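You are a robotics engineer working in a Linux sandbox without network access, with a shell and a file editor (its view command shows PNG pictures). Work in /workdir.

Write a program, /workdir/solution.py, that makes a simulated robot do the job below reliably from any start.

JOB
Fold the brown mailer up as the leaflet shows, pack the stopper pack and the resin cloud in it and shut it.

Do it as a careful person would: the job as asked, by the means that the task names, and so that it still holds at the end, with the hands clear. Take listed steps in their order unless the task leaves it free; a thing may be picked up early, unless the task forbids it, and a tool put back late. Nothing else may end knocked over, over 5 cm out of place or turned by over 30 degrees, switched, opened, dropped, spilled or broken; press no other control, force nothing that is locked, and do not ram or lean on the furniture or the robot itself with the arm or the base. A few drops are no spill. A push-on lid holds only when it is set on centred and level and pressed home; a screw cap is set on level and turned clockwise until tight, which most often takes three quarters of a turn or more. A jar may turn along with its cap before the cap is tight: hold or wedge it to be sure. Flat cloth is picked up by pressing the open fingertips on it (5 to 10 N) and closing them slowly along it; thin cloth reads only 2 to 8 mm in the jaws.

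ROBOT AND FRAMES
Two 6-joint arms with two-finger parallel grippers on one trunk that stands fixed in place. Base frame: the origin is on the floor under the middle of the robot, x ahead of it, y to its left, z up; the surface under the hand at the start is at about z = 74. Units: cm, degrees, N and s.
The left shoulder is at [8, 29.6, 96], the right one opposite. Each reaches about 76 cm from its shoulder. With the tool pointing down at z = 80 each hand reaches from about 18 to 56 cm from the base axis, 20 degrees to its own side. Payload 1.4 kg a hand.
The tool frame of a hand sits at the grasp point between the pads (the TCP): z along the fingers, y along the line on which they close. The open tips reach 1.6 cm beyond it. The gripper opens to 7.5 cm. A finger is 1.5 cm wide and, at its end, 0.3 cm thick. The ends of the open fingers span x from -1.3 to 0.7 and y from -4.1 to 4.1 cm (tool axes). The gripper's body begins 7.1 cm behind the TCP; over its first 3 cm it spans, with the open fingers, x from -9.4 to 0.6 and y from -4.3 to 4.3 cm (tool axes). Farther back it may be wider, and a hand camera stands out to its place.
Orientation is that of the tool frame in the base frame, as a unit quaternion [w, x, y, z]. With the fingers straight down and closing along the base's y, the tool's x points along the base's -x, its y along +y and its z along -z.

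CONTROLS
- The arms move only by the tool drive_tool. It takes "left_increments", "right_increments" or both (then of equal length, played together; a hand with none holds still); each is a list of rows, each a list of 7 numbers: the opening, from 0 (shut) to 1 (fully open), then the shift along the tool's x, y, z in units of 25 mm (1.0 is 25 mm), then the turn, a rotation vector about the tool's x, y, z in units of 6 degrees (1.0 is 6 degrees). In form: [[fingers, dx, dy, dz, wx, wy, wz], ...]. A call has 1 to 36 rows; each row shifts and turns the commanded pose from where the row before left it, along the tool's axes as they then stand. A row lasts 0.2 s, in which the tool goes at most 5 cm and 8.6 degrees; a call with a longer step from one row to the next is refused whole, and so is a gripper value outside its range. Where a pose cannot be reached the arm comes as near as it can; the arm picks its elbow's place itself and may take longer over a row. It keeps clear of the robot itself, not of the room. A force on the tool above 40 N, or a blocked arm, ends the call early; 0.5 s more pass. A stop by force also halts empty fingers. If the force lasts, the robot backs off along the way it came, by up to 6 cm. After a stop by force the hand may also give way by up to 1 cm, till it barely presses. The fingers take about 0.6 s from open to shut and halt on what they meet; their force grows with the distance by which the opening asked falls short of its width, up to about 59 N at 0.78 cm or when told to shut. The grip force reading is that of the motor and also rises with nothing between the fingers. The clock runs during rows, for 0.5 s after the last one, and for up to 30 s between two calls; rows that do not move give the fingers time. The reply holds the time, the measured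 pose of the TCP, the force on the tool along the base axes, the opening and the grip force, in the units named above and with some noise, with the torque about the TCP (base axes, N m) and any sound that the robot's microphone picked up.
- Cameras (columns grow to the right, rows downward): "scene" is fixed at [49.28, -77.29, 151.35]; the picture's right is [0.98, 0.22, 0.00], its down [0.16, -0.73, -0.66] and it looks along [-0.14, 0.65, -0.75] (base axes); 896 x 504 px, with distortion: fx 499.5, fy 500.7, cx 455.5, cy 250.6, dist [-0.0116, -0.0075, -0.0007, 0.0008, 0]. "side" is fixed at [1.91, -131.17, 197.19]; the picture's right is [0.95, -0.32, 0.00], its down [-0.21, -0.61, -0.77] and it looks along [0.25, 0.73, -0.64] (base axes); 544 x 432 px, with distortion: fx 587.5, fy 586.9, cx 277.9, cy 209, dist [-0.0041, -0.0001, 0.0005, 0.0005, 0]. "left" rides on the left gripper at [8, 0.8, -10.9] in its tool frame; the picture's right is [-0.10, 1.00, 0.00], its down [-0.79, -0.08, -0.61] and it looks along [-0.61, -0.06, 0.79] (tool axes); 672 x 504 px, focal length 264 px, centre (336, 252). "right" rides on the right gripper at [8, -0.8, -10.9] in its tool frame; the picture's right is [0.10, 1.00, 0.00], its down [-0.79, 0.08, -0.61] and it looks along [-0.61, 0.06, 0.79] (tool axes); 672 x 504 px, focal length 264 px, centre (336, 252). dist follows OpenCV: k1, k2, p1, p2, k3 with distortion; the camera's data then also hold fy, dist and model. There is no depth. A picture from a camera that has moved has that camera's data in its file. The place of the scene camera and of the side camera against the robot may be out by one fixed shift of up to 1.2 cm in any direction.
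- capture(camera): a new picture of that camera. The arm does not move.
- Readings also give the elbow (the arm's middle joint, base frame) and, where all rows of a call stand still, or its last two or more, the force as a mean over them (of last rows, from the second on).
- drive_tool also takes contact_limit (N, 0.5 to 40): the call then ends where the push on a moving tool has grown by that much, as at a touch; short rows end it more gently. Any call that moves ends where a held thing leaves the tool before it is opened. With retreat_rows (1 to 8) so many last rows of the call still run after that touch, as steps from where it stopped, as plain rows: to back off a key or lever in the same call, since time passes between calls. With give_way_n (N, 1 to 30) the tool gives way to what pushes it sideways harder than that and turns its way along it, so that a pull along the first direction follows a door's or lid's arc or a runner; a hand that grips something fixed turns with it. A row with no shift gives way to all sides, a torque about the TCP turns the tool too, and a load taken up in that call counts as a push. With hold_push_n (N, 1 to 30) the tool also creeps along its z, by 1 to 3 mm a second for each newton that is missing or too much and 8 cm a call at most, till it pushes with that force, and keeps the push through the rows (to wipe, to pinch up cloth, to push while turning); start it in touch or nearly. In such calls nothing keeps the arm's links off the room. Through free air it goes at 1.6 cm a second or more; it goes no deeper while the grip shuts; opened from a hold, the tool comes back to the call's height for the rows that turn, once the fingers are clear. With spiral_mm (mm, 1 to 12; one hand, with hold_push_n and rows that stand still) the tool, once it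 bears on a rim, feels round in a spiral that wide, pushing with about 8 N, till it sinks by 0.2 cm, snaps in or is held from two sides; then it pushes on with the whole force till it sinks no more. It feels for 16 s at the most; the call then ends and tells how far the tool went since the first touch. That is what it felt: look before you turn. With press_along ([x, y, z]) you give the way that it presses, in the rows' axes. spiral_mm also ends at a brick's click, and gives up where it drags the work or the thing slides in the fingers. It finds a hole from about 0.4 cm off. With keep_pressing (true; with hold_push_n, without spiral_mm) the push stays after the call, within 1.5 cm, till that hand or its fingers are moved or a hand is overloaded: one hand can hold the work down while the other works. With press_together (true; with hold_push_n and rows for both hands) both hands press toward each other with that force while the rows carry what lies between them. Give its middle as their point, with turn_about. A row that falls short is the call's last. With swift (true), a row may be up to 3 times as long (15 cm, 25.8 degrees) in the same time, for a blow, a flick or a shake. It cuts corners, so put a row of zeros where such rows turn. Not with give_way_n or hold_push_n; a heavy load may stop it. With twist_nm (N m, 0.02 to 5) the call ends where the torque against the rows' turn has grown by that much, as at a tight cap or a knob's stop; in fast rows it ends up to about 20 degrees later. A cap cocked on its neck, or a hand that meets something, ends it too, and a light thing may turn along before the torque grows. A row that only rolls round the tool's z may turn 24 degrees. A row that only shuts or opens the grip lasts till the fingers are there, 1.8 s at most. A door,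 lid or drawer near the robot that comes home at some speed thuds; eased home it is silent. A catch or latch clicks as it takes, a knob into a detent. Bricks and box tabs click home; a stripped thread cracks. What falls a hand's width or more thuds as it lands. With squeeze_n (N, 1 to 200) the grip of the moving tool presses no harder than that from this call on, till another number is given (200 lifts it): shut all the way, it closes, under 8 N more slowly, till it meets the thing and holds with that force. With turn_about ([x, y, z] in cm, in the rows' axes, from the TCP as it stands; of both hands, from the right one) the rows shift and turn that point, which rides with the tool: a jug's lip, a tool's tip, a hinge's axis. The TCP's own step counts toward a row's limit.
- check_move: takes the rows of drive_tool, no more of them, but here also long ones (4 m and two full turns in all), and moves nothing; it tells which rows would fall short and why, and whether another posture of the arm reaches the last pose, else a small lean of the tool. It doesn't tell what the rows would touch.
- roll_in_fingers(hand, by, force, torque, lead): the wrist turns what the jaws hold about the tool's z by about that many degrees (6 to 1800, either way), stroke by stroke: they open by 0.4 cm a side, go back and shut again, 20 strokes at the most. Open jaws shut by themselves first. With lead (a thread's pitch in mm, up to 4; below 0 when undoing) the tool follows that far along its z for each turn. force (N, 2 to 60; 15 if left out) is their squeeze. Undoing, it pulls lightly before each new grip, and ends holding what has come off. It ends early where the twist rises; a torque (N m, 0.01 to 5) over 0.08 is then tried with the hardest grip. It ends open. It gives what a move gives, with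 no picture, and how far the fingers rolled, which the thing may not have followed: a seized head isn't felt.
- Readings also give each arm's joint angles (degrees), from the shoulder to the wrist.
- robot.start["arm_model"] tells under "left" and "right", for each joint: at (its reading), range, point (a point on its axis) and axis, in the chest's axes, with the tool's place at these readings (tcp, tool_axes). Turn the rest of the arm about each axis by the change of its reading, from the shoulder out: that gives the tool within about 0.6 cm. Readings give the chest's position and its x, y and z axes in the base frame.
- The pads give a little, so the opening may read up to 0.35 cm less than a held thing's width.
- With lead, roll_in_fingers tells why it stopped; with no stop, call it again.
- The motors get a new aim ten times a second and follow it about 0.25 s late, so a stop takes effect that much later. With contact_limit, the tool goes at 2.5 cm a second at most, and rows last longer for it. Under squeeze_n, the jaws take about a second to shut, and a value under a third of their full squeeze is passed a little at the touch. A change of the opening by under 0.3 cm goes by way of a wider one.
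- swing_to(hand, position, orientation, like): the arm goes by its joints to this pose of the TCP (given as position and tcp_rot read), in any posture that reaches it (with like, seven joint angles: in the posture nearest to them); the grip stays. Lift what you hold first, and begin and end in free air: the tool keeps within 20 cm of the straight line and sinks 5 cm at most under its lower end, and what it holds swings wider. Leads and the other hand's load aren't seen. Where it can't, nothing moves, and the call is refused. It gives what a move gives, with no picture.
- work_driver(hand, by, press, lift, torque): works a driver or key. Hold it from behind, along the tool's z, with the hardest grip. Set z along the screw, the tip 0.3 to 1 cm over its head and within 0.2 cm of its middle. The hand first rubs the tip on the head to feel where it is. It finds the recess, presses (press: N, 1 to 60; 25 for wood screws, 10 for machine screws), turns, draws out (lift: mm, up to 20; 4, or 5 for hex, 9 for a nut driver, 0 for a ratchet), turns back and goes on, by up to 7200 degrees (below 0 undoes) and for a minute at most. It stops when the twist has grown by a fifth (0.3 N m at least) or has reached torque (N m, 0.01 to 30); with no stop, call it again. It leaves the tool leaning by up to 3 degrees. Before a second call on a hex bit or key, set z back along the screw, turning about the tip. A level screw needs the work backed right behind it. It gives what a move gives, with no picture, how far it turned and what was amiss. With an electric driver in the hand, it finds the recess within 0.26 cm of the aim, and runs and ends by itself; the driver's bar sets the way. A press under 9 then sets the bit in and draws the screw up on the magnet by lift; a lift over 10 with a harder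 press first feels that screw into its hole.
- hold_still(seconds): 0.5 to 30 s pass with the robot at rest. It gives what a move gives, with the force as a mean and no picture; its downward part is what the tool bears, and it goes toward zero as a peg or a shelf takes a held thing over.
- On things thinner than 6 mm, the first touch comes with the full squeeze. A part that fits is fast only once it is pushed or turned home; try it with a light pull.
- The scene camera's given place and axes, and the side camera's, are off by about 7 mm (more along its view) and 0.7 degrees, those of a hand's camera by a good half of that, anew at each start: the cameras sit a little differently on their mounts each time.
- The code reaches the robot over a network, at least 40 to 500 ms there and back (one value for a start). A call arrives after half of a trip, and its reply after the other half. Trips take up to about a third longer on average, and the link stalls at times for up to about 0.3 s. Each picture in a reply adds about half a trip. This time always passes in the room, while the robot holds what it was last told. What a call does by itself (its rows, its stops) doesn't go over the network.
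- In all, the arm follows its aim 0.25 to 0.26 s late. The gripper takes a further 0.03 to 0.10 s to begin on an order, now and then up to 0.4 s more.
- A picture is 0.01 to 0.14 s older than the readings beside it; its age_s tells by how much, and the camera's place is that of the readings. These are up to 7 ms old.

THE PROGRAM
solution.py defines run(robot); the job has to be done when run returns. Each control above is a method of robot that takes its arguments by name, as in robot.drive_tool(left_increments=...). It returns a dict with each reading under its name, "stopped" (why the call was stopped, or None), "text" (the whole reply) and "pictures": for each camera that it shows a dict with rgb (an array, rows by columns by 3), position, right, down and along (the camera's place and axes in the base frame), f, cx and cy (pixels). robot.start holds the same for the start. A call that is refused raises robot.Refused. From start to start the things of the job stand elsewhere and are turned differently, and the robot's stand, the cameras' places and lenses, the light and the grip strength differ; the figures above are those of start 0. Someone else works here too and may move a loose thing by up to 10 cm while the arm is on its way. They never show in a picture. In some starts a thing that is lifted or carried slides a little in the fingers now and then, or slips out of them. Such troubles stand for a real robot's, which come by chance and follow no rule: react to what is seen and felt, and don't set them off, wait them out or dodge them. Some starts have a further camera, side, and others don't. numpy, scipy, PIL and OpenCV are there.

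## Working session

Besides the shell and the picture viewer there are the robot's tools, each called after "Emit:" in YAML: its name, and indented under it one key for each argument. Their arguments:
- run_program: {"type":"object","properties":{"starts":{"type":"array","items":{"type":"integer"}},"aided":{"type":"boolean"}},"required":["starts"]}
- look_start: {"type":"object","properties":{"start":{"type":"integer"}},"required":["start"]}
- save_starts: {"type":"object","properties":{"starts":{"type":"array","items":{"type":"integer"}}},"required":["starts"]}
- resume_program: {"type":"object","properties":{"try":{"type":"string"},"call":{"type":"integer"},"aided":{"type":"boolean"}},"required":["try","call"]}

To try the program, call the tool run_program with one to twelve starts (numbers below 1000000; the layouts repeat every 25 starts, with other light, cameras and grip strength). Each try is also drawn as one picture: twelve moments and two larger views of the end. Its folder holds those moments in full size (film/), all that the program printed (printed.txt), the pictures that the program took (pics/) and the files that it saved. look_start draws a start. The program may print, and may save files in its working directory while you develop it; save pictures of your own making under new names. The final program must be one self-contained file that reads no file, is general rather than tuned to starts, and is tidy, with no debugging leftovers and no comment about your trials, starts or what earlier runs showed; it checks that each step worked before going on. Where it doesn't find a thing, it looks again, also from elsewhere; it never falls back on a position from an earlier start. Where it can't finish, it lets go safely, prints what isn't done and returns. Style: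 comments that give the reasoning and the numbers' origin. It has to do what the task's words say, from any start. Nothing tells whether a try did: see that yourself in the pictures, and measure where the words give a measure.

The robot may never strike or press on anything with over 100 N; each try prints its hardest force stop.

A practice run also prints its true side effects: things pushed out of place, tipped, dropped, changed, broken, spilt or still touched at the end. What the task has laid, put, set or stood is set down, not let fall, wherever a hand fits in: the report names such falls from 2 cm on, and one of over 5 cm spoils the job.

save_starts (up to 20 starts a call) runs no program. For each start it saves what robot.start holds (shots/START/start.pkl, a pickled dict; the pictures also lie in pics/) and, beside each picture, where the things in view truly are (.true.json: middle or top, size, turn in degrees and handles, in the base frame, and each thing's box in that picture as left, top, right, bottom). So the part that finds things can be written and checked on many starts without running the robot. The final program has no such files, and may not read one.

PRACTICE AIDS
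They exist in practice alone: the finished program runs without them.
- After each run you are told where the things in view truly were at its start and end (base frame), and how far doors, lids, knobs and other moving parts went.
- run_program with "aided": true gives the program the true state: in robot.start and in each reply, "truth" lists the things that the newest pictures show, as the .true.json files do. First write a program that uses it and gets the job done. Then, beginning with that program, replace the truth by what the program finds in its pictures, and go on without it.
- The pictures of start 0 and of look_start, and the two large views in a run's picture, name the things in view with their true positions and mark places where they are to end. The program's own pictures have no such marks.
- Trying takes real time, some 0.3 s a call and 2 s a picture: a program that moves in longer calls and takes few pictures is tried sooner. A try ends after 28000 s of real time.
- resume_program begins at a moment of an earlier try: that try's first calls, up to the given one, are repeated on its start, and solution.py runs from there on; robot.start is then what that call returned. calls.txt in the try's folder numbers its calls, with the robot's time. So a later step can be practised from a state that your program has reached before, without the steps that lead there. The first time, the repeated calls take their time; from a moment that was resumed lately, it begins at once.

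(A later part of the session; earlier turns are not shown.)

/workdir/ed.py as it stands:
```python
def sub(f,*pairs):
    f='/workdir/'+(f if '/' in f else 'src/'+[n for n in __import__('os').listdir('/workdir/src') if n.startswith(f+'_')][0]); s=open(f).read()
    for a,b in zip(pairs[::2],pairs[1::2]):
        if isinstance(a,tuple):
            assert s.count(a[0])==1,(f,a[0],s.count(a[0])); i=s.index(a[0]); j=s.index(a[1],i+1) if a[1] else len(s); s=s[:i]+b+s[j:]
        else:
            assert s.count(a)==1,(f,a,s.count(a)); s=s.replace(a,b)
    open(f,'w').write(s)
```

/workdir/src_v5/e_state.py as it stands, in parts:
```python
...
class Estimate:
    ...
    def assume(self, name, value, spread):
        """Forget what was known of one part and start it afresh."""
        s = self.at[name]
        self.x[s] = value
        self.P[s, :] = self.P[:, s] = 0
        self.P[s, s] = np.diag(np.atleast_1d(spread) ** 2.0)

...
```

```bash
cd /workdir; python3 - <<'E'
from ed import sub
sub('./dry',"for k,a in creases.items(): b.est.assume(k,a[0],1)","for k,a in creases.items(): b.est.assume(k,a[0] if isinstance(a,tuple) else 22 if a[-1]==40 else a[-1],1)")
E
time ./drys 6 10
```

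```text
10 [688s cpu31] @survey spot[ 46 -6 -125]:7 grip stopper pack 44 right 0 35 grip to [ 52. -36.] 10.1 grip resin cloud 24 left 180 35 grip to [54. 34.] 10.0 @clear spot[ 46 -6 -125]:7 most left 140 @front most left 142 @sideR grip stopper pack 53 right 0 35 grip resin cloud 36 left 180 35 @end
6 [673s cpu30] @survey spot[ 44 -2 -120]:6 grip stopper pack 51 right 180 35 grip to [ 42. -30.] 10.9 @clear spot[ 44 -2 -120]:6 most left 140 @front most left 142 @sideR grip stopper pack 20 right 180 35 grip resin cloud 22 left 180 35 @end
real	0m47.068s
user	0m58.044s
sys	0m4.399s
```

Emit:
run_program:
  starts: [0,3,5,9,11,12,13,14,15,16,17,18]
  aided: true

```text
start 0: the program ran to its end; ended at 1054 s after 379 calls; force stops 0; side effects: none; picture: runs/077_start0/film.png
truly, at the start (base frame, cm): brown mailer middle [44.7, 9.5, 74.1], turned -96.0 degrees; stopper pack middle [35.6, -30.9, 75.0], turned 92.0 degrees; brown mailer inside top [45.1, 9.5, 74.3], turned -96.0 degrees; resin cloud middle [40.2, 46.5, 74.9], turned -17.0 degrees; brown mailer right front ear middle [35.5, -0.4, 74.1], turned to -0.0 degrees (shut 90.0, open 0.0); brown mailer left front ear middle [37.7, 21.0, 74.1], turned to -0.0 degrees (shut 90.0, open 0.0); brown mailer right wall top middle [43.2, -5.9, 74.1], turned to -0.0 degrees (shut 90.0, open 0.0); brown mailer right outer wall middle [43.5, -2.4, 74.1], turned to -0.0 degrees (shut 90.0, open 0.0); brown mailer right inner wall middle [42.9, -9.3, 74.1], turned to -0.0 degrees (shut 90.0, open 0.0); brown mailer front wall middle [36.5, 10.3, 74.1], turned to 0.0 degrees (shut 90.0, open 0.0); brown mailer left outer wall middle [45.9, 21.5, 74.1], turned to -0.0 degrees (shut 90.0,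 open 0.0); brown mailer left wall top middle [46.3, 24.9, 74.1], turned to -0.0 degrees (shut 90.0, open 0.0); brown mailer left inner wall middle [46.6, 28.3, 74.1], turned to -0.0 degrees (shut 90.0, open 0.0); brown mailer right back ear middle [51.8, -2.0, 74.1], turned to 0.0 degrees (shut 90.0, open 0.0); brown mailer left back ear middle [53.9, 19.4, 74.1], turned to 0.0 degrees (shut 90.0, open 0.0); brown mailer back wall middle [53.0, 8.7, 74.1], turned to -0.0 degrees (shut 90.0, open 0.0)
truly, at the end (base frame, cm): brown mailer middle [48.2, 2.6, 74.1], turned -75.0 degrees; stopper pack middle [49.8, -0.6, 75.3], turned -168.0 degrees; brown mailer inside top [48.6, 2.7, 74.3], turned -75.0 degrees; resin cloud middle [47.3, 5.9, 75.2], turned 15.0 degrees; brown mailer left wall top middle [46.0, 10.9, 80.5], turned to 80.4 degrees (shut 90.0, open 0.0); brown mailer left front ear middle [42.9, 10.1, 77.4], turned to 89.4 degrees (shut 90.0, open 0.0); brown mailer left outer wall middle [45.9, 11.2, 77.3], turned to 89.6 degrees (shut 90.0, open 0.0); round mirror middle [47.5, -38.0, 74.7], turned -90.0 degrees; brown mailer left inner wall middle [46.1, 10.5, 77.5], turned to 98.9 degrees (shut 90.0, open 0.0); brown mailer left lid wing middle [46.4, 10.0, 77.9], turned to 92.8 degrees (shut 90.0, open 0.0); long gold ray middle [35.9, -50.7, 74.6], turned 93.0 degrees; brown mailer left back ear middle [48.8, 11.6, 77.1], turned to 89.5 degrees (shut 90.0, open 0.0); long gold ray middle [41.1, -50.7, 74.6], turned 88.0 degrees; brown mailer right front ear middle [47.2, -6.4, 77.4], turned to 89.5 degrees (shut 90.0, open 0.0); brown mailer right wall top middle [50.3, -5.6, 80.5], turned to 81.1 degrees (shut 90.0, open 0.0); brown mailer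 front wall middle [42.9, 1.3, 77.3], turned to 84.3 degrees (shut 90.0, open 0.0)
truly, parts that move: brown mailer right front ear turns from 90 (shut) to 0 (open) degrees: -0 at the start, -9.1 to 155 on the way, 89.5 at the end; brown mailer left front ear turns from 90 (shut) to 0 (open) degrees: -0 at the start, -9.1 to 160.1 on the way, 89.4 at the end; brown mailer right wall top turns from 90 (shut) to 0 (open) degrees: -0 at the start, -0.2 to 99.6 on the way, 81.1 at the end; brown mailer right outer wall turns from 90 (shut) to 0 (open) degrees: -0 at the start, -0.7 to 90.4 on the way, 89.6 at the end; brown mailer right inner wall turns from 90 (shut) to 0 (open) degrees: -0 at the start, -0 to 102.7 on the way, 98.9 at the end; brown mailer front wall turns from 90 (shut) to 0 (open) degrees: 0 at the start, 0 to 140.9 on the way, 84.3 at the end; brown mailer left outer wall turns from 90 (shut) to 0 (open) degrees: -0 at the start, -0 to 90.5 on the way, 89.6 at the end; brown mailer left wall top turns from 90 (shut) to 0 (open) degrees: -0 at the start, -0.6 to 95.9 on the way, 80.4 at the end

start 3: the program ran to its end; ended at 1370 s after 620 calls; force stops 6, the hardest at 48 N; side effects: none; picture: runs/077_start3/film.png
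truly, at the start (base frame, cm): brown mailer middle [41.8, 30.9, 74.1], turned -25.0 degrees; stopper pack middle [54.5, 6.9, 75.0], turned 42.0 degrees; brown mailer inside top [41.9, 31.3, 74.3], turned -25.0 degrees; resin cloud middle [15.2, 49.8, 74.9], turned -90.0 degrees; brown mailer left inner wall middle [24.7, 39.1, 74.1], turned to -0.0 degrees (shut 90.0, open 0.0); brown mailer left lid wing middle [39.8, 50.1, 74.1], turned to 0.0 degrees (shut 90.0, open 0.0); brown mailer left back ear middle [35.5, 42.9, 74.1], turned to 0.0 degrees (shut 90.0, open 0.0); brown mailer left wall top middle [27.8, 37.6, 74.1], turned to -0.0 degrees (shut 90.0, open 0.0); brown mailer left outer wall middle [30.9, 36.1, 74.1], turned to -0.0 degrees (shut 90.0, open 0.0); brown mailer lid middle [48.8, 45.8, 74.1], turned to -0.0 degrees (shut 90.0, open 0.0); brown mailer tuck flap middle [52.2, 52.8, 74.1], turned to -0.0 degrees (shut 90.0, open 0.0); brown mailer left front ear middle [28.5, 28.2, 74.1], turned to -0.0 degrees (shut 90.0, open 0.0); brown mailer back wall middle [45.3, 38.4, 74.1], turned to -0.0 degrees (shut 90.0, open 0.0)
truly, at the end (base frame, cm): brown mailer middle [40.8, 17.7, 74.1], turned -76.0 degrees; stopper pack middle [41.0, 21.1, 75.3], turned 12.0 degrees; brown mailer inside top [41.2, 17.8, 74.3], turned -76.0 degrees; resin cloud middle [24.9, 43.6, 74.9], turned 149.0 degrees; brown mailer left wall top middle [38.8, 26.0, 80.5], turned to 88.3 degrees (shut 90.0, open 0.0); brown mailer left lid wing middle [43.5, 28.7, 85.4], turned to 0.8 degrees (shut 90.0, open 0.0); brown mailer left front ear middle [36.0, 25.3, 77.1], turned to 89.5 degrees (shut 90.0, open 0.0); brown mailer tuck flap middle [45.9, 19.0, 93.2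], turned to 0.3 degrees (shut 90.0, open 0.0); brown mailer left outer wall middle [38.7, 26.3, 77.3], turned to 89.6 degrees (shut 90.0, open 0.0); brown mailer left inner wall middle [38.9, 25.6, 77.4], turned to 91.0 degrees (shut 90.0, open 0.0); brown mailer front wall middle [35.8, 16.5, 77.3], turned to 90.2 degrees (shut 90.0, open 0.0); brown mailer lid middle [45.9, 18.9, 85.4], turned to -0.2 degrees (shut 90.0, open 0.0); brown mailer left back ear middle [41.6, 26.7, 77.2], turned to 89.5 degrees (shut 90.0, open 0.0); brown mailer back wall middle [45.8, 18.9, 77.3], turned to 89.9 degrees (shut 90.0, open 0.0); brown mailer right wall top middle [42.8, 9.4, 80.6], turned to 69.7 degrees (shut 90.0, open 0.0); brown mailer right front ear middle [40.0, 8.8, 77.1], turned to 89.5 degrees (shut 90.0, open 0.0)
truly, parts that move: brown mailer left inner wall turns from 90 (shut) to 0 (open) degrees: -0 at the start, -0 to 101.5 on the way, 91 at the end; brown mailer left lid wing turns from 90 (shut) to 0 (open) degrees: 0 at the start, -9.8 to 1.2 on the way, 0.8 at the end; brown mailer left back ear turns from 90 (shut) to 0 (open) degrees: 0 at the start, -18.1 to 164.6 on the way, 89.5 at the end; brown mailer left wall top turns from 90 (shut) to 0 (open) degrees: -0 at the start, -0.4 to 97.7 on the way, 88.3 at the end; brown mailer left outer wall turns from 90 (shut) to 0 (open) degrees: -0 at the start, -0 to 90.5 on the way, 89.6 at the end; brown mailer lid turns from 90 (shut) to 0 (open) degrees: -0 at the start, -0.7 to 3.2 on the way, -0.2 at the end; brown mailer tuck flap turns from 90 (shut) to 0 (open) degrees: -0 at the start, -0 to 0.5 on the way, 0.3 at the end; brown mailer left front ear turns from 90 (shut) to 0 (open) degrees: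 -0 at the start, -12.8 to 163.5 on the way, 89.5 at the end

start 5: the program ran to its end; ended at 1058 s after 376 calls; force stops 0; side effects: none; picture: runs/077_start5/film.png
truly, at the start (base frame, cm): brown mailer middle [46.8, 10.2, 74.2], turned -106.0 degrees; stopper pack middle [38.6, -39.0, 75.0], turned -58.0 degrees; brown mailer inside top [47.2, 10.1, 74.3], turned -106.0 degrees; resin cloud middle [41.0, 35.0, 74.9], turned -106.0 degrees; long gold ray middle [35.9, -60.7, 74.6], turned 93.0 degrees; long gold ray middle [41.1, -60.7, 74.6], turned 88.0 degrees; round mirror middle [47.5, -48.0, 74.7], turned -90.0 degrees; long gold ray middle [46.0, -60.7, 74.6], turned 91.0 degrees; brown mailer front wall middle [38.9, 12.5, 74.2], turned to -0.0 degrees (shut 90.0, open 0.0); long gold ray middle [51.1, -60.7, 74.6], turned 87.0 degrees; brown mailer left front ear middle [42.0, 22.8, 74.2], turned to -0.0 degrees (shut 90.0, open 0.0); brown mailer right front ear middle [36.0, 2.2, 74.2], turned to -0.0 degrees (shut 90.0, open 0.0); long gold ray middle [55.9, -60.7, 74.6], turned 92.0 degrees; brown mailer left outer wall middle [50.1, 21.8, 74.2], turned to 0.0 degrees (shut 90.0, open 0.0); brown mailer right outer wall middle [43.5, -1.3, 74.2], turned to 0.0 degrees (shut 90.0, open 0.0); leaflet middle [63.4, -31.3, 88.7], turned -102.0 degrees
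truly, at the end (base frame, cm): brown mailer middle [43.9, -2.9, 74.1], turned -99.0 degrees; stopper pack middle [44.0, -6.2, 75.3], turned -9.0 degrees; resin cloud middle [45.2, 0.2, 75.2], turned 177.0 degrees; brown mailer right wall top middle [42.5, -11.3, 80.5], turned to 80.5 degrees (shut 90.0, open 0.0); brown mailer right front ear middle [39.6, -10.8, 77.2], turned to 89.4 degrees (shut 90.0, open 0.0); brown mailer right outer wall middle [42.5, -11.6, 77.3], turned to 89.6 degrees (shut 90.0, open 0.0); brown mailer right inner wall middle [42.6, -10.9, 77.5], turned to 98.7 degrees (shut 90.0, open 0.0); brown mailer right lid wing middle [42.8, -10.4, 77.9], turned to 91.8 degrees (shut 90.0, open 0.0); brown mailer right back ear middle [45.3, -11.7, 77.1], turned to 89.5 degrees (shut 90.0, open 0.0); brown mailer left front ear middle [42.3, 6.0, 77.2], turned to 89.5 degrees (shut 90.0, open 0.0); brown mailer left wall top middle [45.2, 5.5, 80.5], turned to 79.2 degrees (shut 90.0, open 0.0); brown mailer left outer wall middle [45.3, 5.9, 77.3], turned to 89.7 degrees (shut 90.0, open 0.0); brown mailer front wall middle [38.7, -2.1, 77.3], turned to 88.5 degrees (shut 90.0, open 0.0); brown mailer tuck flap middle [39.1, -2.1, 77.2], turned to 88.1 degrees (shut 90.0, open 0.0); brown mailer left inner wall middle [45.2, 5.2, 77.5], turned to 100.0 degrees (shut 90.0, open 0.0); brown mailer left lid wing middle [45.2, 4.6, 77.9], turned to 92.1 degrees (shut 90.0, open 0.0)
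truly, parts that move: brown mailer front wall turns from 90 (shut) to 0 (open) degrees: -0 at the start, -0 to 139.9 on the way, 88.5 at the end; brown mailer left front ear turns from 90 (shut) to 0 (open) degrees: -0 at the start, -7 to 158.9 on the way, 89.5 at the end; brown mailer right front ear turns from 90 (shut) to 0 (open) degrees: -0 at the start, -7 to 160.2 on the way, 89.4 at the end; brown mailer left outer wall turns from 90 (shut) to 0 (open) degrees: 0 at the start, -0.3 to 90.4 on the way, 89.7 at the end; brown mailer right outer wall turns from 90 (shut) to 0 (open) degrees: 0 at the start, -1.5 to 90.4 on the way, 89.6 at the end; brown mailer right inner wall turns from 90 (shut) to 0 (open) degrees: -0 at the start, -0 to 99.8 on the way, 98.7 at the end; brown mailer left wall top turns from 90 (shut) to 0 (open) degrees: -0 at the start, -0.6 to 91.9 on the way, 79.2 at the end; brown mailer left inner wall turns from 90 (shut) to 0 (open) degrees: -0 at the start, -0 to 108.3 on the way, 100 at the end

start 9: the program ran to its end; ended at 1042 s after 402 calls; force stops 0; side effects: none; picture: runs/077_start9/film.png
truly, at the start (base frame, cm): brown mailer middle [51.5, 6.7, 74.2], turned 37.0 degrees; stopper pack middle [39.2, -24.1, 75.0], turned 158.0 degrees; brown mailer inside top [51.3, 7.0, 74.3], turned 37.0 degrees; resin cloud middle [63.6, 37.9, 74.9], turned -139.0 degrees; brown mailer left lid wing middle [33.6, 13.8, 74.2], turned to -0.0 degrees (shut 90.0, open 0.0); brown mailer lid middle [41.6, 19.8, 74.2], turned to -0.0 degrees (shut 90.0, open 0.0); brown mailer left inner wall middle [36.5, -4.7, 74.2], turned to -0.0 degrees (shut 90.0, open 0.0); brown mailer tuck flap middle [36.9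, 26.0, 74.1], turned to 0.0 degrees (shut 90.0, open 0.0); brown mailer left back ear middle [38.0, 6.7, 74.2], turned to -0.0 degrees (shut 90.0, open 0.0); brown mailer left wall top middle [39.2, -2.6, 74.2], turned to -0.0 degrees (shut 90.0, open 0.0); brown mailer back wall middle [46.5, 13.3, 74.2], turned to -0.0 degrees (shut 90.0, open 0.0); brown mailer left outer wall middle [42.0, -0.5, 74.2], turned to 0.0 degrees (shut 90.0, open 0.0); brown mailer left front ear middle [47.9, -6.3, 74.2], turned to -0.0 degrees (shut 90.0, open 0.0); brown mailer right lid wing middle [49.6, 25.8, 74.2], turned to -0.0 degrees (shut 90.0, open 0.0); brown mailer right back ear middle [55.2, 19.7, 74.2], turned to -0.0 degrees (shut 90.0, open 0.0); brown mailer right outer wall middle [61.1, 13.9, 74.2], turned to 0.0 degrees (shut 90.0, open 0.0)
truly, at the end (base frame, cm): brown mailer middle [48.4, 1.1, 74.1], turned -113.0 degrees; stopper pack middle [47.4, -2.3, 75.3], turned 157.0 degrees; brown mailer inside top [48.7, 0.9, 74.3], turned -113.0 degrees; resin cloud middle [49.8, 3.9, 75.2], turned 160.0 degrees; brown mailer right wall top middle [45.0, -6.8, 80.5], turned to 80.7 degrees (shut 90.0, open 0.0); brown mailer right front ear middle [42.3, -5.6, 77.2], turned to 89.5 degrees (shut 90.0, open 0.0); brown mailer right outer wall middle [44.9, -7.1, 77.3], turned to 89.6 degrees (shut 90.0, open 0.0); brown mailer right inner wall middle [45.2, -6.4, 77.5], turned to 98.6 degrees (shut 90.0, open 0.0); brown mailer right lid wing middle [45.5, -6.1, 77.9], turned to 89.4 degrees (shut 90.0, open 0.0); brown mailer right back ear middle [47.6, -7.9, 77.1], turned to 89.5 degrees (shut 90.0, open 0.0); brown mailer left front ear middle [49.0, 10.1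, 77.2], turned to 89.5 degrees (shut 90.0, open 0.0); brown mailer front wall middle [43.6, 3.1, 77.3], turned to 89.1 degrees (shut 90.0, open 0.0); brown mailer tuck flap middle [43.9, 3.0, 77.2], turned to 88.2 degrees (shut 90.0, open 0.0); brown mailer left wall top middle [51.7, 8.9, 80.5], turned to 80.6 degrees (shut 90.0, open 0.0); round mirror middle [52.5, -43.0, 74.7], turned -90.0 degrees; long gold ray middle [40.9, -55.7, 74.6], turned 93.0 degrees
truly, parts that move: brown mailer left lid wing turns from 90 (shut) to 0 (open) degrees: -0 at the start, -32.8 to 172 on the way, 90.9 at the end; brown mailer lid turns from 90 (shut) to 0 (open) degrees: -0 at the start, -7.2 to 91.4 on the way, 91.4 at the end; brown mailer left inner wall turns from 90 (shut) to 0 (open) degrees: -0 at the start, -0 to 108.4 on the way, 98.7 at the end; brown mailer tuck flap turns from 90 (shut) to 0 (open) degrees: 0 at the start, 0 to 121.6 on the way, 88.2 at the end; brown mailer left back ear turns from 90 (shut) to 0 (open) degrees: -0 at the start, -18.2 to 161.2 on the way, 89.4 at the end; brown mailer left wall top turns from 90 (shut) to 0 (open) degrees: -0 at the start, -0 to 94.3 on the way, 80.6 at the end; brown mailer back wall turns from 90 (shut) to 0 (open) degrees: -0 at the start, -0.2 to 137.7 on the way, 91.2 at the end; brown mailer left outer wall turns from 90 (shut) to 0 (open) degrees: 0 at the start, 0 to 90.4 on the way, 89.6 at the end

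start 11: the program ran to its end; ended at 937 s after 346 calls; force stops 0; side effects: none; picture: runs/077_start11/film.png
truly, at the start (base frame, cm): brown mailer middle [37.0, 1.4, 74.1], turned -61.0 degrees; stopper pack middle [40.5, -29.9, 75.0], turned 90.0 degrees; brown mailer inside top [37.3, 1.6, 74.3], turned -61.0 degrees; resin cloud middle [39.6, 31.8, 74.9], turned -162.0 degrees; long gold ray middle [30.9, -55.7, 74.6], turned 93.0 degrees; long gold ray middle [36.1, -55.7, 74.6], turned 88.0 degrees; brown mailer left outer wall middle [31.1, 11.8, 74.1], turned to -0.0 degrees (shut 90.0, open 0.0); brown mailer left wall top middle [29.4, 14.9, 74.1], turned to -0.0 degrees (shut 90.0, open 0.0); brown mailer left inner wall middle [27.7, 17.8, 74.1], turned to -0.0 degrees (shut 90.0, open 0.0); round mirror middle [42.5, -43.0, 74.7], turned -90.0 degrees; brown mailer left back ear middle [38.8, 14.8, 74.1], turned to 0.0 degrees (shut 90.0, open 0.0); brown mailer left front ear middle [24.6, 6.7, 74.1], turned to -0.0 degrees (shut 90.0, open 0.0); long gold ray middle [41.0, -55.7, 74.6], turned 91.0 degrees; brown mailer back wall middle [44.2, 5.5, 74.1], turned to -0.0 degrees (shut 90.0, open 0.0); brown mailer front wall middle [29.8, -2.7, 74.1], turned to 0.0 degrees (shut 90.0, open 0.0); long gold ray middle [46.1, -55.7, 74.6], turned 87.0 degrees
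truly, at the end (base frame, cm): brown mailer middle [46.1, -1.3, 74.1], turned -105.0 degrees; stopper pack middle [46.1, -5.1, 75.3], turned -15.0 degrees; brown mailer inside top [46.5, -1.4, 74.3], turned -105.0 degrees; resin cloud middle [47.8, 1.5, 75.2], turned 169.0 degrees; brown mailer right wall top middle [44.0, -9.6, 80.5], turned to 80.3 degrees (shut 90.0, open 0.0); brown mailer right front ear middle [41.1, -8.8, 77.2], turned to 89.5 degrees (shut 90.0, open 0.0); round mirror middle [42.5, -43.0, 74.7], turned -90.0 degrees; brown mailer right outer wall middle [43.9, -9.9, 77.3], turned to 89.6 degrees (shut 90.0, open 0.0); brown mailer right inner wall middle [44.1, -9.2, 77.5], turned to 98.9 degrees (shut 90.0, open 0.0); brown mailer right lid wing middle [44.3, -8.8, 77.9], turned to 90.2 degrees (shut 90.0, open 0.0); brown mailer right back ear middle [46.7, -10.3, 77.1], turned to 89.5 degrees (shut 90.0, open 0.0); brown mailer left front ear middle [45.5, 7.7, 77.2], turned to 89.5 degrees (shut 90.0, open 0.0); long gold ray middle [30.9, -55.7, 74.6], turned 93.0 degrees; brown mailer left wall top middle [48.3, 6.9, 80.5], turned to 81.1 degrees (shut 90.0, open 0.0); long gold ray middle [36.1, -55.7, 74.6], turned 88.0 degrees; brown mailer left outer wall middle [48.4, 7.2, 77.3], turned to 89.6 degrees (shut 90.0, open 0.0)
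truly, parts that move: brown mailer left outer wall turns from 90 (shut) to 0 (open) degrees: -0 at the start, -0.1 to 90.4 on the way, 89.6 at the end; brown mailer left wall top turns from 90 (shut) to 0 (open) degrees: -0 at the start, -0 to 92 on the way, 81.1 at the end; brown mailer left inner wall turns from 90 (shut) to 0 (open) degrees: -0 at the start, -0 to 101.1 on the way, 98.2 at the end; brown mailer left back ear turns from 90 (shut) to 0 (open) degrees: 0 at the start, -17.9 to 160.3 on the way, 89.5 at the end; brown mailer left front ear turns from 90 (shut) to 0 (open) degrees: -0 at the start, -6.7 to 161.5 on the way, 89.5 at the end; brown mailer back wall turns from 90 (shut) to 0 (open) degrees: -0 at the start, -0.2 to 139 on the way, 91.2 at the end; brown mailer front wall turns from 90 (shut) to 0 (open) degrees: 0 at the start, 0 to 139.4 on the way, 89.1 at the end; brown mailer right front ear turns from 90 (shut) to 0 (open) degrees: -0 at the start, -6.7 to 162.9 on the way, 89.5 at the end

start 12: the program ran to its end; ended at 957 s after 355 calls; force stops 0; side effects: none; picture: runs/077_start12/film.png
truly, at the start (base frame, cm): brown mailer middle [43.4, 8.9, 74.2], turned -106.0 degrees; stopper pack middle [51.1, -15.8, 75.0], turned 36.0 degrees; brown mailer inside top [43.8, 8.8, 74.3], turned -106.0 degrees; resin cloud middle [41.8, 35.0, 74.9], turned 140.0 degrees; brown mailer left front ear middle [38.6, 21.5, 74.2], turned to -0.0 degrees (shut 90.0, open 0.0); long gold ray middle [40.9, -50.7, 74.6], turned 93.0 degrees; brown mailer front wall middle [35.4, 11.2, 74.2], turned to -0.0 degrees (shut 90.0, open 0.0); brown mailer left outer wall middle [46.7, 20.4, 74.2], turned to 0.0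 degrees (shut 90.0, open 0.0); long gold ray middle [46.1, -50.7, 74.6], turned 88.0 degrees; brown mailer left wall top middle [47.7, 23.8, 74.2], turned to -0.0 degrees (shut 90.0, open 0.0); brown mailer left inner wall middle [48.7, 27.0, 74.2], turned to -0.0 degrees (shut 90.0, open 0.0); round mirror middle [52.5, -38.0, 74.7], turned -90.0 degrees; long gold ray middle [51.0, -50.7, 74.6], turned 91.0 degrees; brown mailer right front ear middle [32.5, 0.9, 74.2], turned to -0.0 degrees (shut 90.0, open 0.0); brown mailer left back ear middle [54.2, 16.9, 74.2], turned to -0.0 degrees (shut 90.0, open 0.0); brown mailer back wall middle [51.4, 6.6, 74.2], turned to -0.0 degrees (shut 90.0, open 0.0)
truly, at the end (base frame, cm): brown mailer middle [48.1, 5.4, 74.1], turned -69.0 degrees; stopper pack middle [50.2, 1.9, 75.3], turned 15.0 degrees; brown mailer inside top [48.5, 5.5, 74.3], turned -69.0 degrees; resin cloud middle [47.7, 8.4, 75.2], turned -159.0 degrees; brown mailer left wall top middle [45.1, 13.3, 80.5], turned to 80.7 degrees (shut 90.0, open 0.0); brown mailer left front ear middle [42.3, 12.3, 77.2], turned to 89.5 degrees (shut 90.0, open 0.0); brown mailer left outer wall middle [44.9, 13.6, 77.3], turned to 89.6 degrees (shut 90.0, open 0.0); brown mailer left inner wall middle [45.2, 13.0, 77.5], turned to 98.6 degrees (shut 90.0, open 0.0); brown mailer left lid wing middle [45.5, 12.6, 77.9], turned to 90.4 degrees (shut 90.0, open 0.0); brown mailer left back ear middle [47.7, 14.4, 77.1], turned to 89.5 degrees (shut 90.0, open 0.0); long gold ray middle [40.9, -50.7, 74.6], turned 93.0 degrees; round mirror middle [52.5, -38.0, 74.7], turned -90.0 degrees; brown mailer front wall middle [43.3, 3.5, 77.3], turned to 89.1 degrees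 (shut 90.0, open 0.0); brown mailer tuck flap middle [43.6, 3.6, 77.2], turned to 88.2 degrees (shut 90.0, open 0.0); brown mailer lid middle [48.2, 5.4, 80.2], turned to 91.4 degrees (shut 90.0, open 0.0); long gold ray middle [46.1, -50.7, 74.6], turned 88.0 degrees
truly, parts that move: brown mailer left front ear turns from 90 (shut) to 0 (open) degrees: -0 at the start, -8.9 to 161.8 on the way, 89.5 at the end; brown mailer front wall turns from 90 (shut) to 0 (open) degrees: -0 at the start, -0 to 140.8 on the way, 89.1 at the end; brown mailer left outer wall turns from 90 (shut) to 0 (open) degrees: 0 at the start, -0.1 to 90.4 on the way, 89.6 at the end; brown mailer left wall top turns from 90 (shut) to 0 (open) degrees: -0 at the start, -0.3 to 94.2 on the way, 80.7 at the end; brown mailer left inner wall turns from 90 (shut) to 0 (open) degrees: -0 at the start, -0 to 104.1 on the way, 98.6 at the end; brown mailer right front ear turns from 90 (shut) to 0 (open) degrees: -0 at the start, -8.9 to 155.2 on the way, 89.5 at the end; brown mailer left back ear turns from 90 (shut) to 0 (open) degrees: -0 at the start, -16.5 to 157.4 on the way, 89.5 at the end; brown mailer back wall turns from 90 (shut) to 0 (open) degrees: -0 at the start, -0.2 to 138.1 on the way, 91.2 at the end

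start 13: the program ran to its end; ended at 922 s after 359 calls; force stops 0; side effects: none; picture: runs/077_start13/film.png
truly, at the start (base frame, cm): brown mailer middle [47.3, -7.7, 74.1], turned -101.0 degrees; stopper pack middle [42.9, -22.7, 75.3], turned -6.0 degrees; brown mailer inside top [47.7, -7.7, 74.3], turned -101.0 degrees; resin cloud middle [70.4, 22.3, 74.9], turned 56.0 degrees; brown mailer right front ear middle [37.2, -16.7, 74.2], turned to -0.0 degrees (shut 90.0, open 0.0); brown mailer left front ear middle [41.3, 4.4, 74.1], turned to -0.0 degrees (shut 90.0, open 0.0); brown mailer right wall top middle [44.3, -22.9, 74.1], turned to 0.0 degrees (shut 90.0, open 0.0); brown mailer right inner wall middle [43.6, -26.2, 74.1], turned to 0.0 degrees (shut 90.0, open 0.0); brown mailer right outer wall middle [45.0, -19.4, 74.1], turned to -0.0 degrees (shut 90.0, open 0.0); brown mailer front wall middle [39.2, -6.1, 74.2], turned to -0.0 degrees (shut 90.0, open 0.0); brown mailer left wall top middle [50.2, 7.5, 74.1], turned to 0.0 degrees (shut 90.0, open 0.0); brown mailer left outer wall middle [49.6, 4.1, 74.1], turned to -0.0 degrees (shut 90.0, open 0.0); brown mailer left inner wall middle [50.9, 10.9, 74.1], turned to 0.0 degrees (shut 90.0, open 0.0); brown mailer right back ear middle [53.2, -19.8, 74.2], turned to -0.0 degrees (shut 90.0, open 0.0); brown mailer back wall middle [55.4, -9.3, 74.1], turned to -0.0 degrees (shut 90.0, open 0.0); brown mailer left back ear middle [57.3, 1.3, 74.1], turned to 0.0 degrees (shut 90.0, open 0.0)
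truly, at the end (base frame, cm): brown mailer middle [48.9, -3.2, 74.1], turned -109.0 degrees; stopper pack middle [48.3, -7.2, 75.3], turned -21.0 degrees; brown mailer inside top [49.2, -3.4, 74.3], turned -109.0 degrees; resin cloud middle [50.5, -0.6, 75.2], turned -18.0 degrees; brown mailer right wall top middle [46.0, -11.3, 80.5], turned to 80.4 degrees (shut 90.0, open 0.0); brown mailer right front ear middle [43.3, -10.3, 77.2], turned to 89.5 degrees (shut 90.0, open 0.0); brown mailer right outer wall middle [45.9, -11.6, 77.3], turned to 89.6 degrees (shut 90.0, open 0.0); brown mailer right inner wall middle [46.2, -10.9, 77.5], turned to 98.8 degrees (shut 90.0, open 0.0); brown mailer right lid wing middle [46.5, -10.5, 77.9], turned to 92.3 degrees (shut 90.0, open 0.0); brown mailer right back ear middle [48.7, -12.2, 77.1], turned to 89.5 degrees (shut 90.0, open 0.0); brown mailer front wall middle [44.0, -1.5, 77.3], turned to 89.1 degrees (shut 90.0, open 0.0); brown mailer tuck flap middle [44.2, -1.6, 77.2], turned to 88.5 degrees (shut 90.0, open 0.0); brown mailer lid middle [48.9, -3.3, 80.2], turned to 91.1 degrees (shut 90.0, open 0.0); brown mailer left front ear middle [48.9, 5.8, 77.2], turned to 89.5 degrees (shut 90.0, open 0.0); brown mailer left wall top middle [51.7, 4.8, 80.5], turned to 77.9 degrees (shut 90.0, open 0.0); brown mailer left outer wall middle [51.8, 5.1, 77.3], turned to 89.7 degrees (shut 90.0, open 0.0)
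truly, parts that move: brown mailer right front ear turns from 90 (shut) to 0 (open) degrees: -0 at the start, -7.8 to 165.4 on the way, 89.5 at the end; brown mailer left front ear turns from 90 (shut) to 0 (open) degrees: -0 at the start, -7.8 to 163.2 on the way, 89.5 at the end; brown mailer right wall top turns from 90 (shut) to 0 (open) degrees: 0 at the start, 0 to 98.2 on the way, 80.4 at the end; brown mailer right inner wall turns from 90 (shut) to 0 (open) degrees: 0 at the start, 0 to 99.5 on the way, 98.8 at the end; brown mailer right outer wall turns from 90 (shut) to 0 (open) degrees: -0 at the start, -0.4 to 90.4 on the way, 89.6 at the end; brown mailer front wall turns from 90 (shut) to 0 (open) degrees: -0 at the start, -0 to 140.3 on the way, 89.1 at the end; brown mailer left wall top turns from 90 (shut) to 0 (open) degrees: 0 at the start, -0.6 to 91.8 on the way, 77.9 at the end; brown mailer left outer wall turns from 90 (shut) to 0 (open) degrees: -0 at the start, -0 to 90.6 on the way, 89.7 at the end

start 14: the program ran to its end; ended at 1049 s after 356 calls; force stops 0; side effects: none; picture: runs/077_start14/film.png
truly, at the start (base frame, cm): brown mailer middle [44.2, 1.3, 74.2], turned -127.0 degrees; stopper pack middle [37.2, -14.3, 75.3], turned -17.0 degrees; brown mailer inside top [44.5, 1.1, 74.3], turned -127.0 degrees; resin cloud middle [64.4, 35.4, 74.9], turned 73.0 degrees; long gold ray middle [40.9, -50.7, 74.6], turned 93.0 degrees; long gold ray middle [46.1, -50.7, 74.6], turned 88.0 degrees; long gold ray middle [51.0, -50.7, 74.6], turned 91.0 degrees; long gold ray middle [56.1, -50.7, 74.6], turned 87.0 degrees; round mirror middle [52.5, -38.0, 74.7], turned -90.0 degrees; long gold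 ray middle [60.9, -50.7, 74.6], turned 92.0 degrees; long gold ray middle [66.0, -50.7, 74.6], turned 90.0 degrees; mirror hub middle [54.0, -77.0, 75.2], turned -90.0 degrees; brown mailer right inner wall middle [32.9, -13.9, 74.1], turned to 0.0 degrees (shut 90.0, open 0.0); brown mailer right lid wing middle [51.4, -16.5, 74.1], turned to 0.0 degrees (shut 90.0, open 0.0); brown mailer left front ear middle [44.1, 14.8, 74.2], turned to -0.0 degrees (shut 90.0, open 0.0); brown mailer right wall top middle [35.0, -11.1, 74.1], turned to 0.0 degrees (shut 90.0, open 0.0)
truly, at the end (base frame, cm): brown mailer middle [47.3, 0.8, 74.1], turned -77.0 degrees; brown mailer inside top [47.7, 0.8, 74.3], turned -77.0 degrees; resin cloud middle [47.3, 4.2, 75.2], turned 13.0 degrees; brown mailer left wall top middle [45.5, 9.1, 80.5], turned to 80.9 degrees (shut 90.0, open 0.0); brown mailer left front ear middle [42.5, 8.4, 77.3], turned to 89.4 degrees (shut 90.0, open 0.0); brown mailer left outer wall middle [45.4, 9.4, 77.3], turned to 89.6 degrees (shut 90.0, open 0.0); brown mailer left inner wall middle [45.5, 8.7, 77.5], turned to 98.3 degrees (shut 90.0, open 0.0); brown mailer left lid wing middle [45.8, 8.2, 77.9], turned to 92.6 degrees (shut 90.0, open 0.0); brown mailer left back ear middle [48.2, 9.7, 77.1], turned to 89.5 degrees (shut 90.0, open 0.0); long gold ray middle [40.9, -50.7, 74.6], turned 93.0 degrees; brown mailer right front ear middle [46.2, -8.2, 77.3], turned to 89.4 degrees (shut 90.0, open 0.0); brown mailer right wall top middle [49.2, -7.6, 80.5], turned to 82.1 degrees (shut 90.0, open 0.0); round mirror middle [52.5, -38.0, 74.7], turned -90.0 degrees; brown mailer front wall middle [42.1, -0.4, 77.3], turned to 86.5 degrees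 (shut 90.0, open 0.0); brown mailer tuck flap middle [42.6, -0.3, 77.2], turned to 88.1 degrees (shut 90.0, open 0.0); brown mailer right outer wall middle [49.3, -7.9, 77.3], turned to 89.6 degrees (shut 90.0, open 0.0)
truly, parts that move: brown mailer right inner wall turns from 90 (shut) to 0 (open) degrees: 0 at the start, 0 to 101.7 on the way, 98 at the end; brown mailer right lid wing turns from 90 (shut) to 0 (open) degrees: 0 at the start, -0.7 to 172 on the way, 92 at the end; brown mailer left front ear turns from 90 (shut) to 0 (open) degrees: -0 at the start, -6.9 to 158.3 on the way, 89.4 at the end; brown mailer right wall top turns from 90 (shut) to 0 (open) degrees: 0 at the start, -0.1 to 98.5 on the way, 82.1 at the end; brown mailer right outer wall turns from 90 (shut) to 0 (open) degrees: -0 at the start, -0.9 to 90.4 on the way, 89.6 at the end; brown mailer front wall turns from 90 (shut) to 0 (open) degrees: -0 at the start, -0 to 139.8 on the way, 86.5 at the end; brown mailer right back ear turns from 90 (shut) to 0 (open) degrees: 0.2 at the start, -6.5 to 144.1 on the way, 89.4 at the end; brown mailer right front ear turns from 90 (shut) to 0 (open) degrees: -0 at the start, -6.9 to 161.2 on the way, 89.4 at the end

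start 15: the program ran to its end; ended at 729 s after 277 calls; force stops 1, the hardest at 42 N; side effects: none; picture: runs/077_start15/film.png
truly, at the start (base frame, cm): brown mailer middle [39.1, 11.0, 74.2], turned -71.0 degrees; stopper pack middle [43.8, -23.3, 75.0], turned 85.0 degrees; brown mailer inside top [39.4, 11.1, 74.3], turned -71.0 degrees; resin cloud middle [51.0, 46.2, 74.9], turned 49.0 degrees; brown mailer right front ear middle [34.9, -1.8, 74.2], turned to -0.0 degrees (shut 90.0, open 0.0); brown mailer right wall top middle [44.1, -3.6, 74.2], turned to -0.0 degrees (shut 90.0, open 0.0); brown mailer right inner wall middle [45.2, -6.9, 74.2], turned to -0.0 degrees (shut 90.0, open 0.0); brown mailer right outer wall middle [43.0, -0.4, 74.2], turned to 0.0 degrees (shut 90.0, open 0.0); brown mailer left front ear middle [27.8, 18.5, 74.2], turned to -0.0 degrees (shut 90.0, open 0.0); brown mailer front wall middle [31.2, 8.3, 74.2], turned to -0.0 degrees (shut 90.0, open 0.0); brown mailer left outer wall middle [35.1, 22.3, 74.2], turned to 0.0 degrees (shut 90.0, open 0.0); brown mailer left wall top middle [34.0, 25.6, 74.2], turned to -0.0 degrees (shut 90.0, open 0.0); brown mailer left inner wall middle [32.9, 28.8, 74.2], turned to -0.0 degrees (shut 90.0, open 0.0); brown mailer right back ear middle [50.3, 3.5, 74.2], turned to -0.0 degrees (shut 90.0, open 0.0); brown mailer left back ear middle [43.3, 23.8, 74.2], turned to -0.0 degrees (shut 90.0, open 0.0); brown mailer back wall middle [46.9, 13.7, 74.2], turned to -0.0 degrees (shut 90.0, open 0.0)
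truly, at the end (base frame, cm): brown mailer middle [44.9, 9.0, 74.1], turned -85.0 degrees; stopper pack middle [43.8, -23.3, 75.0], turned 85.0 degrees; brown mailer inside top [45.3, 9.1, 74.3], turned -85.0 degrees; resin cloud middle [51.0, 46.2, 74.9], turned 49.0 degrees; brown mailer left wall top middle [44.2, 17.5, 80.5], turned to 87.7 degrees (shut 90.0, open 0.0); brown mailer left front ear middle [41.0, 17.3, 77.4], turned to 89.4 degrees (shut 90.0, open 0.0); brown mailer left lid wing middle [49.8, 19.5, 85.4], turned to -5.8 degrees (shut 90.0, open 0.0); brown mailer left outer wall middle [44.2, 17.9, 77.3], turned to 89.5 degrees (shut 90.0, open 0.0); brown mailer left inner wall middle [44.2, 17.2, 77.4], turned to 91.7 degrees (shut 90.0, open 0.0); brown mailer front wall middle [39.4, 8.6, 77.3], turned to 84.3 degrees (shut 90.0, open 0.0); brown mailer left back ear middle [47.2, 17.8, 77.2], turned to 89.4 degrees (shut 90.0, open 0.0); brown mailer tuck flap middle [50.6, 9.5, 93.2], turned to 0.0 degrees (shut 90.0, open 0.0); round mirror middle [47.5, -38.0, 74.7], turned -90.0 degrees; long gold ray middle [35.9, -50.7, 74.6], turned 93.0 degrees; brown mailer lid middle [50.4, 9.5, 85.4], turned to 1.1 degrees (shut 90.0, open 0.0); long gold ray middle [41.1, -50.7, 74.6], turned 88.0 degrees
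truly, parts that move: brown mailer right front ear turns from 90 (shut) to 0 (open) degrees: -0 at the start, -9.8 to 156.6 on the way, 90.6 at the end; brown mailer right wall top turns from 90 (shut) to 0 (open) degrees: -0 at the start, -0.3 to 1.6 on the way, 0.4 at the end; brown mailer right inner wall turns from 90 (shut) to 0 (open) degrees: -0 at the start, -0 to 0.7 on the way, 0.4 at the end; brown mailer right outer wall turns from 90 (shut) to 0 (open) degrees: 0 at the start, -0.1 to 8.3 on the way, 0.5 at the end; brown mailer left front ear turns from 90 (shut) to 0 (open) degrees: -0 at the start, -9.8 to 158.6 on the way, 89.4 at the end; brown mailer front wall turns from 90 (shut) to 0 (open) degrees: -0 at the start, -0 to 141.2 on the way, 84.3 at the end; brown mailer left outer wall turns from 90 (shut) to 0 (open) degrees: 0 at the start, 0 to 90.4 on the way, 89.5 at the end; brown mailer left wall top turns from 90 (shut) to 0 (open) degrees: -0 at the start, -0.2 to 95 on the way, 87.7 at the end

start 16: the program ran to its end; ended at 569 s after 245 calls; force stops 0; side effects: none; picture: runs/077_start16/film.png
truly, at the start (base frame, cm): brown mailer middle [45.2, 15.1, 74.1], turned -121.0 degrees; stopper pack middle [41.5, -23.1, 75.0], turned 38.0 degrees; brown mailer inside top [45.5, 14.9, 74.3], turned -121.0 degrees; resin cloud middle [60.4, 48.5, 74.9], turned 44.0 degrees; brown mailer right inner wall middle [35.4, -1.1, 74.1], turned to -0.0 degrees (shut 90.0, open 0.0); brown mailer right wall top middle [37.2, 1.8, 74.1], turned to -0.0 degrees (shut 90.0, open 0.0); brown mailer right outer wall middle [39.0, 4.8, 74.1], turned to -0.0 degrees (shut 90.0, open 0.0); brown mailer right front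 ear middle [32.6, 10.1, 74.1], turned to -0.0 degrees (shut 90.0, open 0.0); brown mailer right back ear middle [46.6, 1.7, 74.1], turned to 0.0 degrees (shut 90.0, open 0.0); brown mailer front wall middle [38.1, 19.4, 74.1], turned to 0.0 degrees (shut 90.0, open 0.0); brown mailer right lid wing middle [54.1, -1.9, 74.1], turned to 0.0 degrees (shut 90.0, open 0.0); brown mailer back wall middle [52.3, 10.8, 74.1], turned to -0.0 degrees (shut 90.0, open 0.0); brown mailer lid middle [59.3, 6.6, 74.1], turned to -0.0 degrees (shut 90.0, open 0.0); brown mailer left front ear middle [43.7, 28.5, 74.1], turned to -0.0 degrees (shut 90.0, open 0.0); brown mailer left outer wall middle [51.3, 25.4, 74.1], turned to -0.0 degrees (shut 90.0, open 0.0); brown mailer left back ear middle [57.7, 20.1, 74.1], turned to 0.0 degrees (shut 90.0, open 0.0)
truly, at the end (base frame, cm): brown mailer middle [50.0, 15.1, 77.2], turned -58.0 degrees; stopper pack middle [41.5, -23.1, 75.0], turned 38.0 degrees; brown mailer inside top [50.4, 15.3, 77.1], turned -58.0 degrees; resin cloud middle [60.4, 48.5, 74.9], turned 44.0 degrees; brown mailer left front ear middle [42.0, 22.7, 82.9], turned to -1.2 degrees (shut 90.0, open 0.0); brown mailer left inner wall middle [39.9, 31.0, 77.2], turned to 0.3 degrees (shut 90.0, open 0.0); brown mailer left wall top middle [41.7, 28.1, 77.2], turned to -0.2 degrees (shut 90.0, open 0.0); brown mailer left outer wall middle [43.6, 25.2, 77.2], turned to -0.0 degrees (shut 90.0, open 0.0); brown mailer front wall middle [47.8, 13.6, 83.0], turned to 83.6 degrees (shut 90.0, open 0.0); long gold ray middle [40.9, -45.7, 74.6], turned 93.0 degrees; brown mailer left back ear middle [50.3, 28.0, 74.4], turned to 6.3 degrees (shut 90.0, open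 0.0); long gold ray middle [46.1, -45.7, 74.6], turned 88.0 degrees; round mirror middle [52.5, -33.0, 74.7], turned -90.0 degrees; long gold ray middle [51.0, -45.7, 74.6], turned 91.0 degrees; brown mailer right front ear middle [53.5, 4.5, 82.9], turned to -0.4 degrees (shut 90.0, open 0.0); brown mailer back wall middle [56.2, 19.0, 74.2], turned to 35.7 degrees (shut 90.0, open 0.0)
truly, parts that move: brown mailer right inner wall turns from 90 (shut) to 0 (open) degrees: -0 at the start, -0 to 1 on the way, 0.5 at the end; brown mailer right wall top turns from 90 (shut) to 0 (open) degrees: -0 at the start, -0.2 to 0.7 on the way, 0.7 at the end; brown mailer right outer wall turns from 90 (shut) to 0 (open) degrees: -0 at the start, -1.3 to 1.9 on the way, 0.4 at the end; brown mailer right front ear turns from 90 (shut) to 0 (open) degrees: -0 at the start, -7.9 to 0.1 on the way, -0.4 at the end; brown mailer right back ear turns from 90 (shut) to 0 (open) degrees: 0 at the start, 0 to 1 on the way, 1 at the end; brown mailer front wall turns from 90 (shut) to 0 (open) degrees: 0 at the start, 0 to 140.3 on the way, 83.6 at the end; brown mailer right lid wing turns from 90 (shut) to 0 (open) degrees: 0 at the start, 0 to 1.2 on the way, 1.1 at the end; brown mailer back wall turns from 90 (shut) to 0 (open) degrees: -0 at the start, -0.4 to 87.6 on the way, 35.7 at the end

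start 17: the program ran to its end; ended at 882 s after 326 calls; force stops 0; side effects: none; picture: runs/077_start17/film.png
truly, at the start (base frame, cm): brown mailer middle [43.0, -0.2, 74.2], turned -59.0 degrees; stopper pack middle [39.2, -23.5, 75.0], turned 109.0 degrees; brown mailer inside top [43.3, 0.0, 74.3], turned -59.0 degrees; resin cloud middle [37.8, 33.2, 74.9], turned -162.0 degrees; brown mailer left inner wall middle [33.4, 16.1, 74.2], turned to -0.0 degrees (shut 90.0, open 0.0); brown mailer left wall top middle [35.1, 13.2, 74.2], turned to -0.0 degrees (shut 90.0, open 0.0); brown mailer left outer wall middle [36.9, 10.2, 74.2], turned to 0.0 degrees (shut 90.0, open 0.0); brown mailer right front ear middle [41.4, -13.6, 74.2], turned to -0.0 degrees (shut 90.0, open 0.0); brown mailer front wall middle [35.9, -4.4, 74.2], turned to -0.0 degrees (shut 90.0, open 0.0); brown mailer left back ear middle [44.5, 13.2, 74.2], turned to -0.0 degrees (shut 90.0, open 0.0); brown mailer left front ear middle [30.5, 5.0, 74.2], turned to -0.0 degrees (shut 90.0, open 0.0); brown mailer left lid wing middle [52.1, 16.8, 74.2], turned to -0.0 degrees (shut 90.0, open 0.0); brown mailer right outer wall middle [49.1, -10.5, 74.2], turned to 0.0 degrees (shut 90.0, open 0.0); brown mailer right wall top middle [50.9, -13.5, 74.2], turned to -0.0 degrees (shut 90.0, open 0.0); brown mailer back wall middle [50.1, 4.1, 74.2], turned to -0.0 degrees (shut 90.0, open 0.0); brown mailer right inner wall middle [52.6, -16.4, 74.2], turned to -0.0 degrees (shut 90.0, open 0.0)
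truly, at the end (base frame, cm): brown mailer middle [48.0, 4.1, 74.1], turned -73.0 degrees; stopper pack middle [49.7, 0.6, 75.3], turned -165.0 degrees; brown mailer inside top [48.4, 4.2, 74.3], turned -73.0 degrees; resin cloud middle [47.3, 7.3, 75.2], turned -161.0 degrees; brown mailer left wall top middle [45.6, 12.3, 80.5], turned to 78.9 degrees (shut 90.0, open 0.0); brown mailer left front ear middle [42.7, 11.4, 77.2], turned to 89.5 degrees (shut 90.0, open 0.0); brown mailer left outer wall middle [45.5, 12.6, 77.3], turned to 89.7 degrees (shut 90.0, open 0.0); brown mailer left inner wall middle [45.7, 11.9, 77.5], turned to 100.3 degrees (shut 90.0, open 0.0); brown mailer left lid wing middle [45.9, 11.5, 77.9], turned to 91.0 degrees (shut 90.0, open 0.0); round mirror middle [47.5, -43.0, 74.7], turned -90.0 degrees; brown mailer left back ear middle [48.3, 13.1, 77.1], turned to 89.5 degrees (shut 90.0, open 0.0); brown mailer right front ear middle [47.6, -4.9, 77.2], turned to 89.5 degrees (shut 90.0, open 0.0); long gold ray middle [35.9, -55.7, 74.6], turned 93.0 degrees; brown mailer front wall middle [43.0, 2.6, 77.3], turned to 89.1 degrees (shut 90.0, open 0.0); brown mailer tuck flap middle [43.3, 2.7, 77.2], turned to 88.2 degrees (shut 90.0, open 0.0); brown mailer right wall top middle [50.4, -4.1, 80.5], turned to 80.1 degrees (shut 90.0, open 0.0)
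truly, parts that move: brown mailer left inner wall turns from 90 (shut) to 0 (open) degrees: -0 at the start, -0 to 101 on the way, 100.3 at the end; brown mailer left wall top turns from 90 (shut) to 0 (open) degrees: -0 at the start, -0.8 to 93.6 on the way, 78.9 at the end; brown mailer left outer wall turns from 90 (shut) to 0 (open) degrees: 0 at the start, 0 to 90.5 on the way, 89.7 at the end; brown mailer right front ear turns from 90 (shut) to 0 (open) degrees: -0 at the start, -8.4 to 162.2 on the way, 89.5 at the end; brown mailer front wall turns from 90 (shut) to 0 (open) degrees: -0 at the start, -0 to 140.6 on the way, 89.1 at the end; brown mailer left back ear turns from 90 (shut) to 0 (open) degrees: -0 at the start, -17.7 to 164 on the way, 89.5 at the end; brown mailer left front ear turns from 90 (shut) to 0 (open) degrees: -0 at the start, -8.4 to 158 on the way, 89.5 at the end; brown mailer left lid wing turns from 90 (shut) to 0 (open) degrees: -0 at the start, -24.1 to 172 on the way, 91 at the end

start 18: the program ran to its end; ended at 1139 s after 402 calls; force stops 0; side effects: none; picture: runs/077_start18/film.png
truly, at the start (base frame, cm): brown mailer middle [43.5, -8.5, 74.2], turned -105.0 degrees; stopper pack middle [50.9, -34.8, 75.0], turned 27.0 degrees; brown mailer inside top [43.9, -8.6, 74.3], turned -105.0 degrees; resin cloud middle [54.5, 33.7, 74.9], turned 156.0 degrees; brown mailer right front ear middle [32.8, -16.7, 74.2], turned to -0.0 degrees (shut 90.0, open 0.0); brown mailer front wall middle [35.5, -6.3, 74.2], turned to -0.0 degrees (shut 90.0, open 0.0); brown mailer right outer wall middle [40.3, -20.1, 74.2], turned to 0.0 degrees (shut 90.0, open 0.0); brown mailer left front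 ear middle [38.5, 4.0, 74.2], turned to -0.0 degrees (shut 90.0, open 0.0); brown mailer right wall top middle [39.4, -23.5, 74.2], turned to -0.0 degrees (shut 90.0, open 0.0); brown mailer right inner wall middle [38.5, -26.7, 74.2], turned to -0.0 degrees (shut 90.0, open 0.0); brown mailer right back ear middle [48.5, -21.1, 74.2], turned to -0.0 degrees (shut 90.0, open 0.0); brown mailer left outer wall middle [46.6, 3.0, 74.2], turned to 0.0 degrees (shut 90.0, open 0.0); brown mailer left wall top middle [47.6, 6.4, 74.2], turned to -0.0 degrees (shut 90.0, open 0.0); brown mailer left inner wall middle [48.5, 9.7, 74.2], turned to -0.0 degrees (shut 90.0, open 0.0); brown mailer back wall middle [51.5, -10.7, 74.2], turned to -0.0 degrees (shut 90.0, open 0.0); brown mailer right lid wing middle [56.7, -22.5, 74.2], turned to -0.0 degrees (shut 90.0, open 0.0)
truly, at the end (base frame, cm): brown mailer middle [45.6, -1.5, 74.1], turned -105.0 degrees; stopper pack middle [45.5, -5.2, 75.3], turned -16.0 degrees; brown mailer inside top [46.0, -1.6, 74.3], turned -105.0 degrees; resin cloud middle [47.0, 1.3, 75.2], turned 168.0 degrees; brown mailer right wall top middle [43.4, -9.7, 80.5], turned to 78.4 degrees (shut 90.0, open 0.0); brown mailer right front ear middle [40.6, -8.9, 77.2], turned to 89.5 degrees (shut 90.0, open 0.0); brown mailer right outer wall middle [43.3, -10.0, 77.3], turned to 89.7 degrees (shut 90.0, open 0.0); brown mailer right inner wall middle [43.5, -9.4, 77.5], turned to 100.9 degrees (shut 90.0, open 0.0); brown mailer right lid wing middle [43.7, -8.9, 77.9], turned to 90.5 degrees (shut 90.0, open 0.0); brown mailer right back ear middle [46.1, -10.5, 77.1], turned to 89.5 degrees (shut 90.0, open 0.0); brown mailer left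 front ear middle [45.1, 7.5, 77.2], turned to 89.5 degrees (shut 90.0, open 0.0); brown mailer left wall top middle [47.9, 6.7, 80.5], turned to 80.8 degrees (shut 90.0, open 0.0); brown mailer left outer wall middle [48.0, 7.0, 77.3], turned to 89.6 degrees (shut 90.0, open 0.0); brown mailer left inner wall middle [47.8, 6.3, 77.5], turned to 98.5 degrees (shut 90.0, open 0.0); brown mailer left lid wing middle [47.8, 5.8, 77.9], turned to 91.2 degrees (shut 90.0, open 0.0); brown mailer front wall middle [40.6, -0.1, 77.3], turned to 89.1 degrees (shut 90.0, open 0.0)
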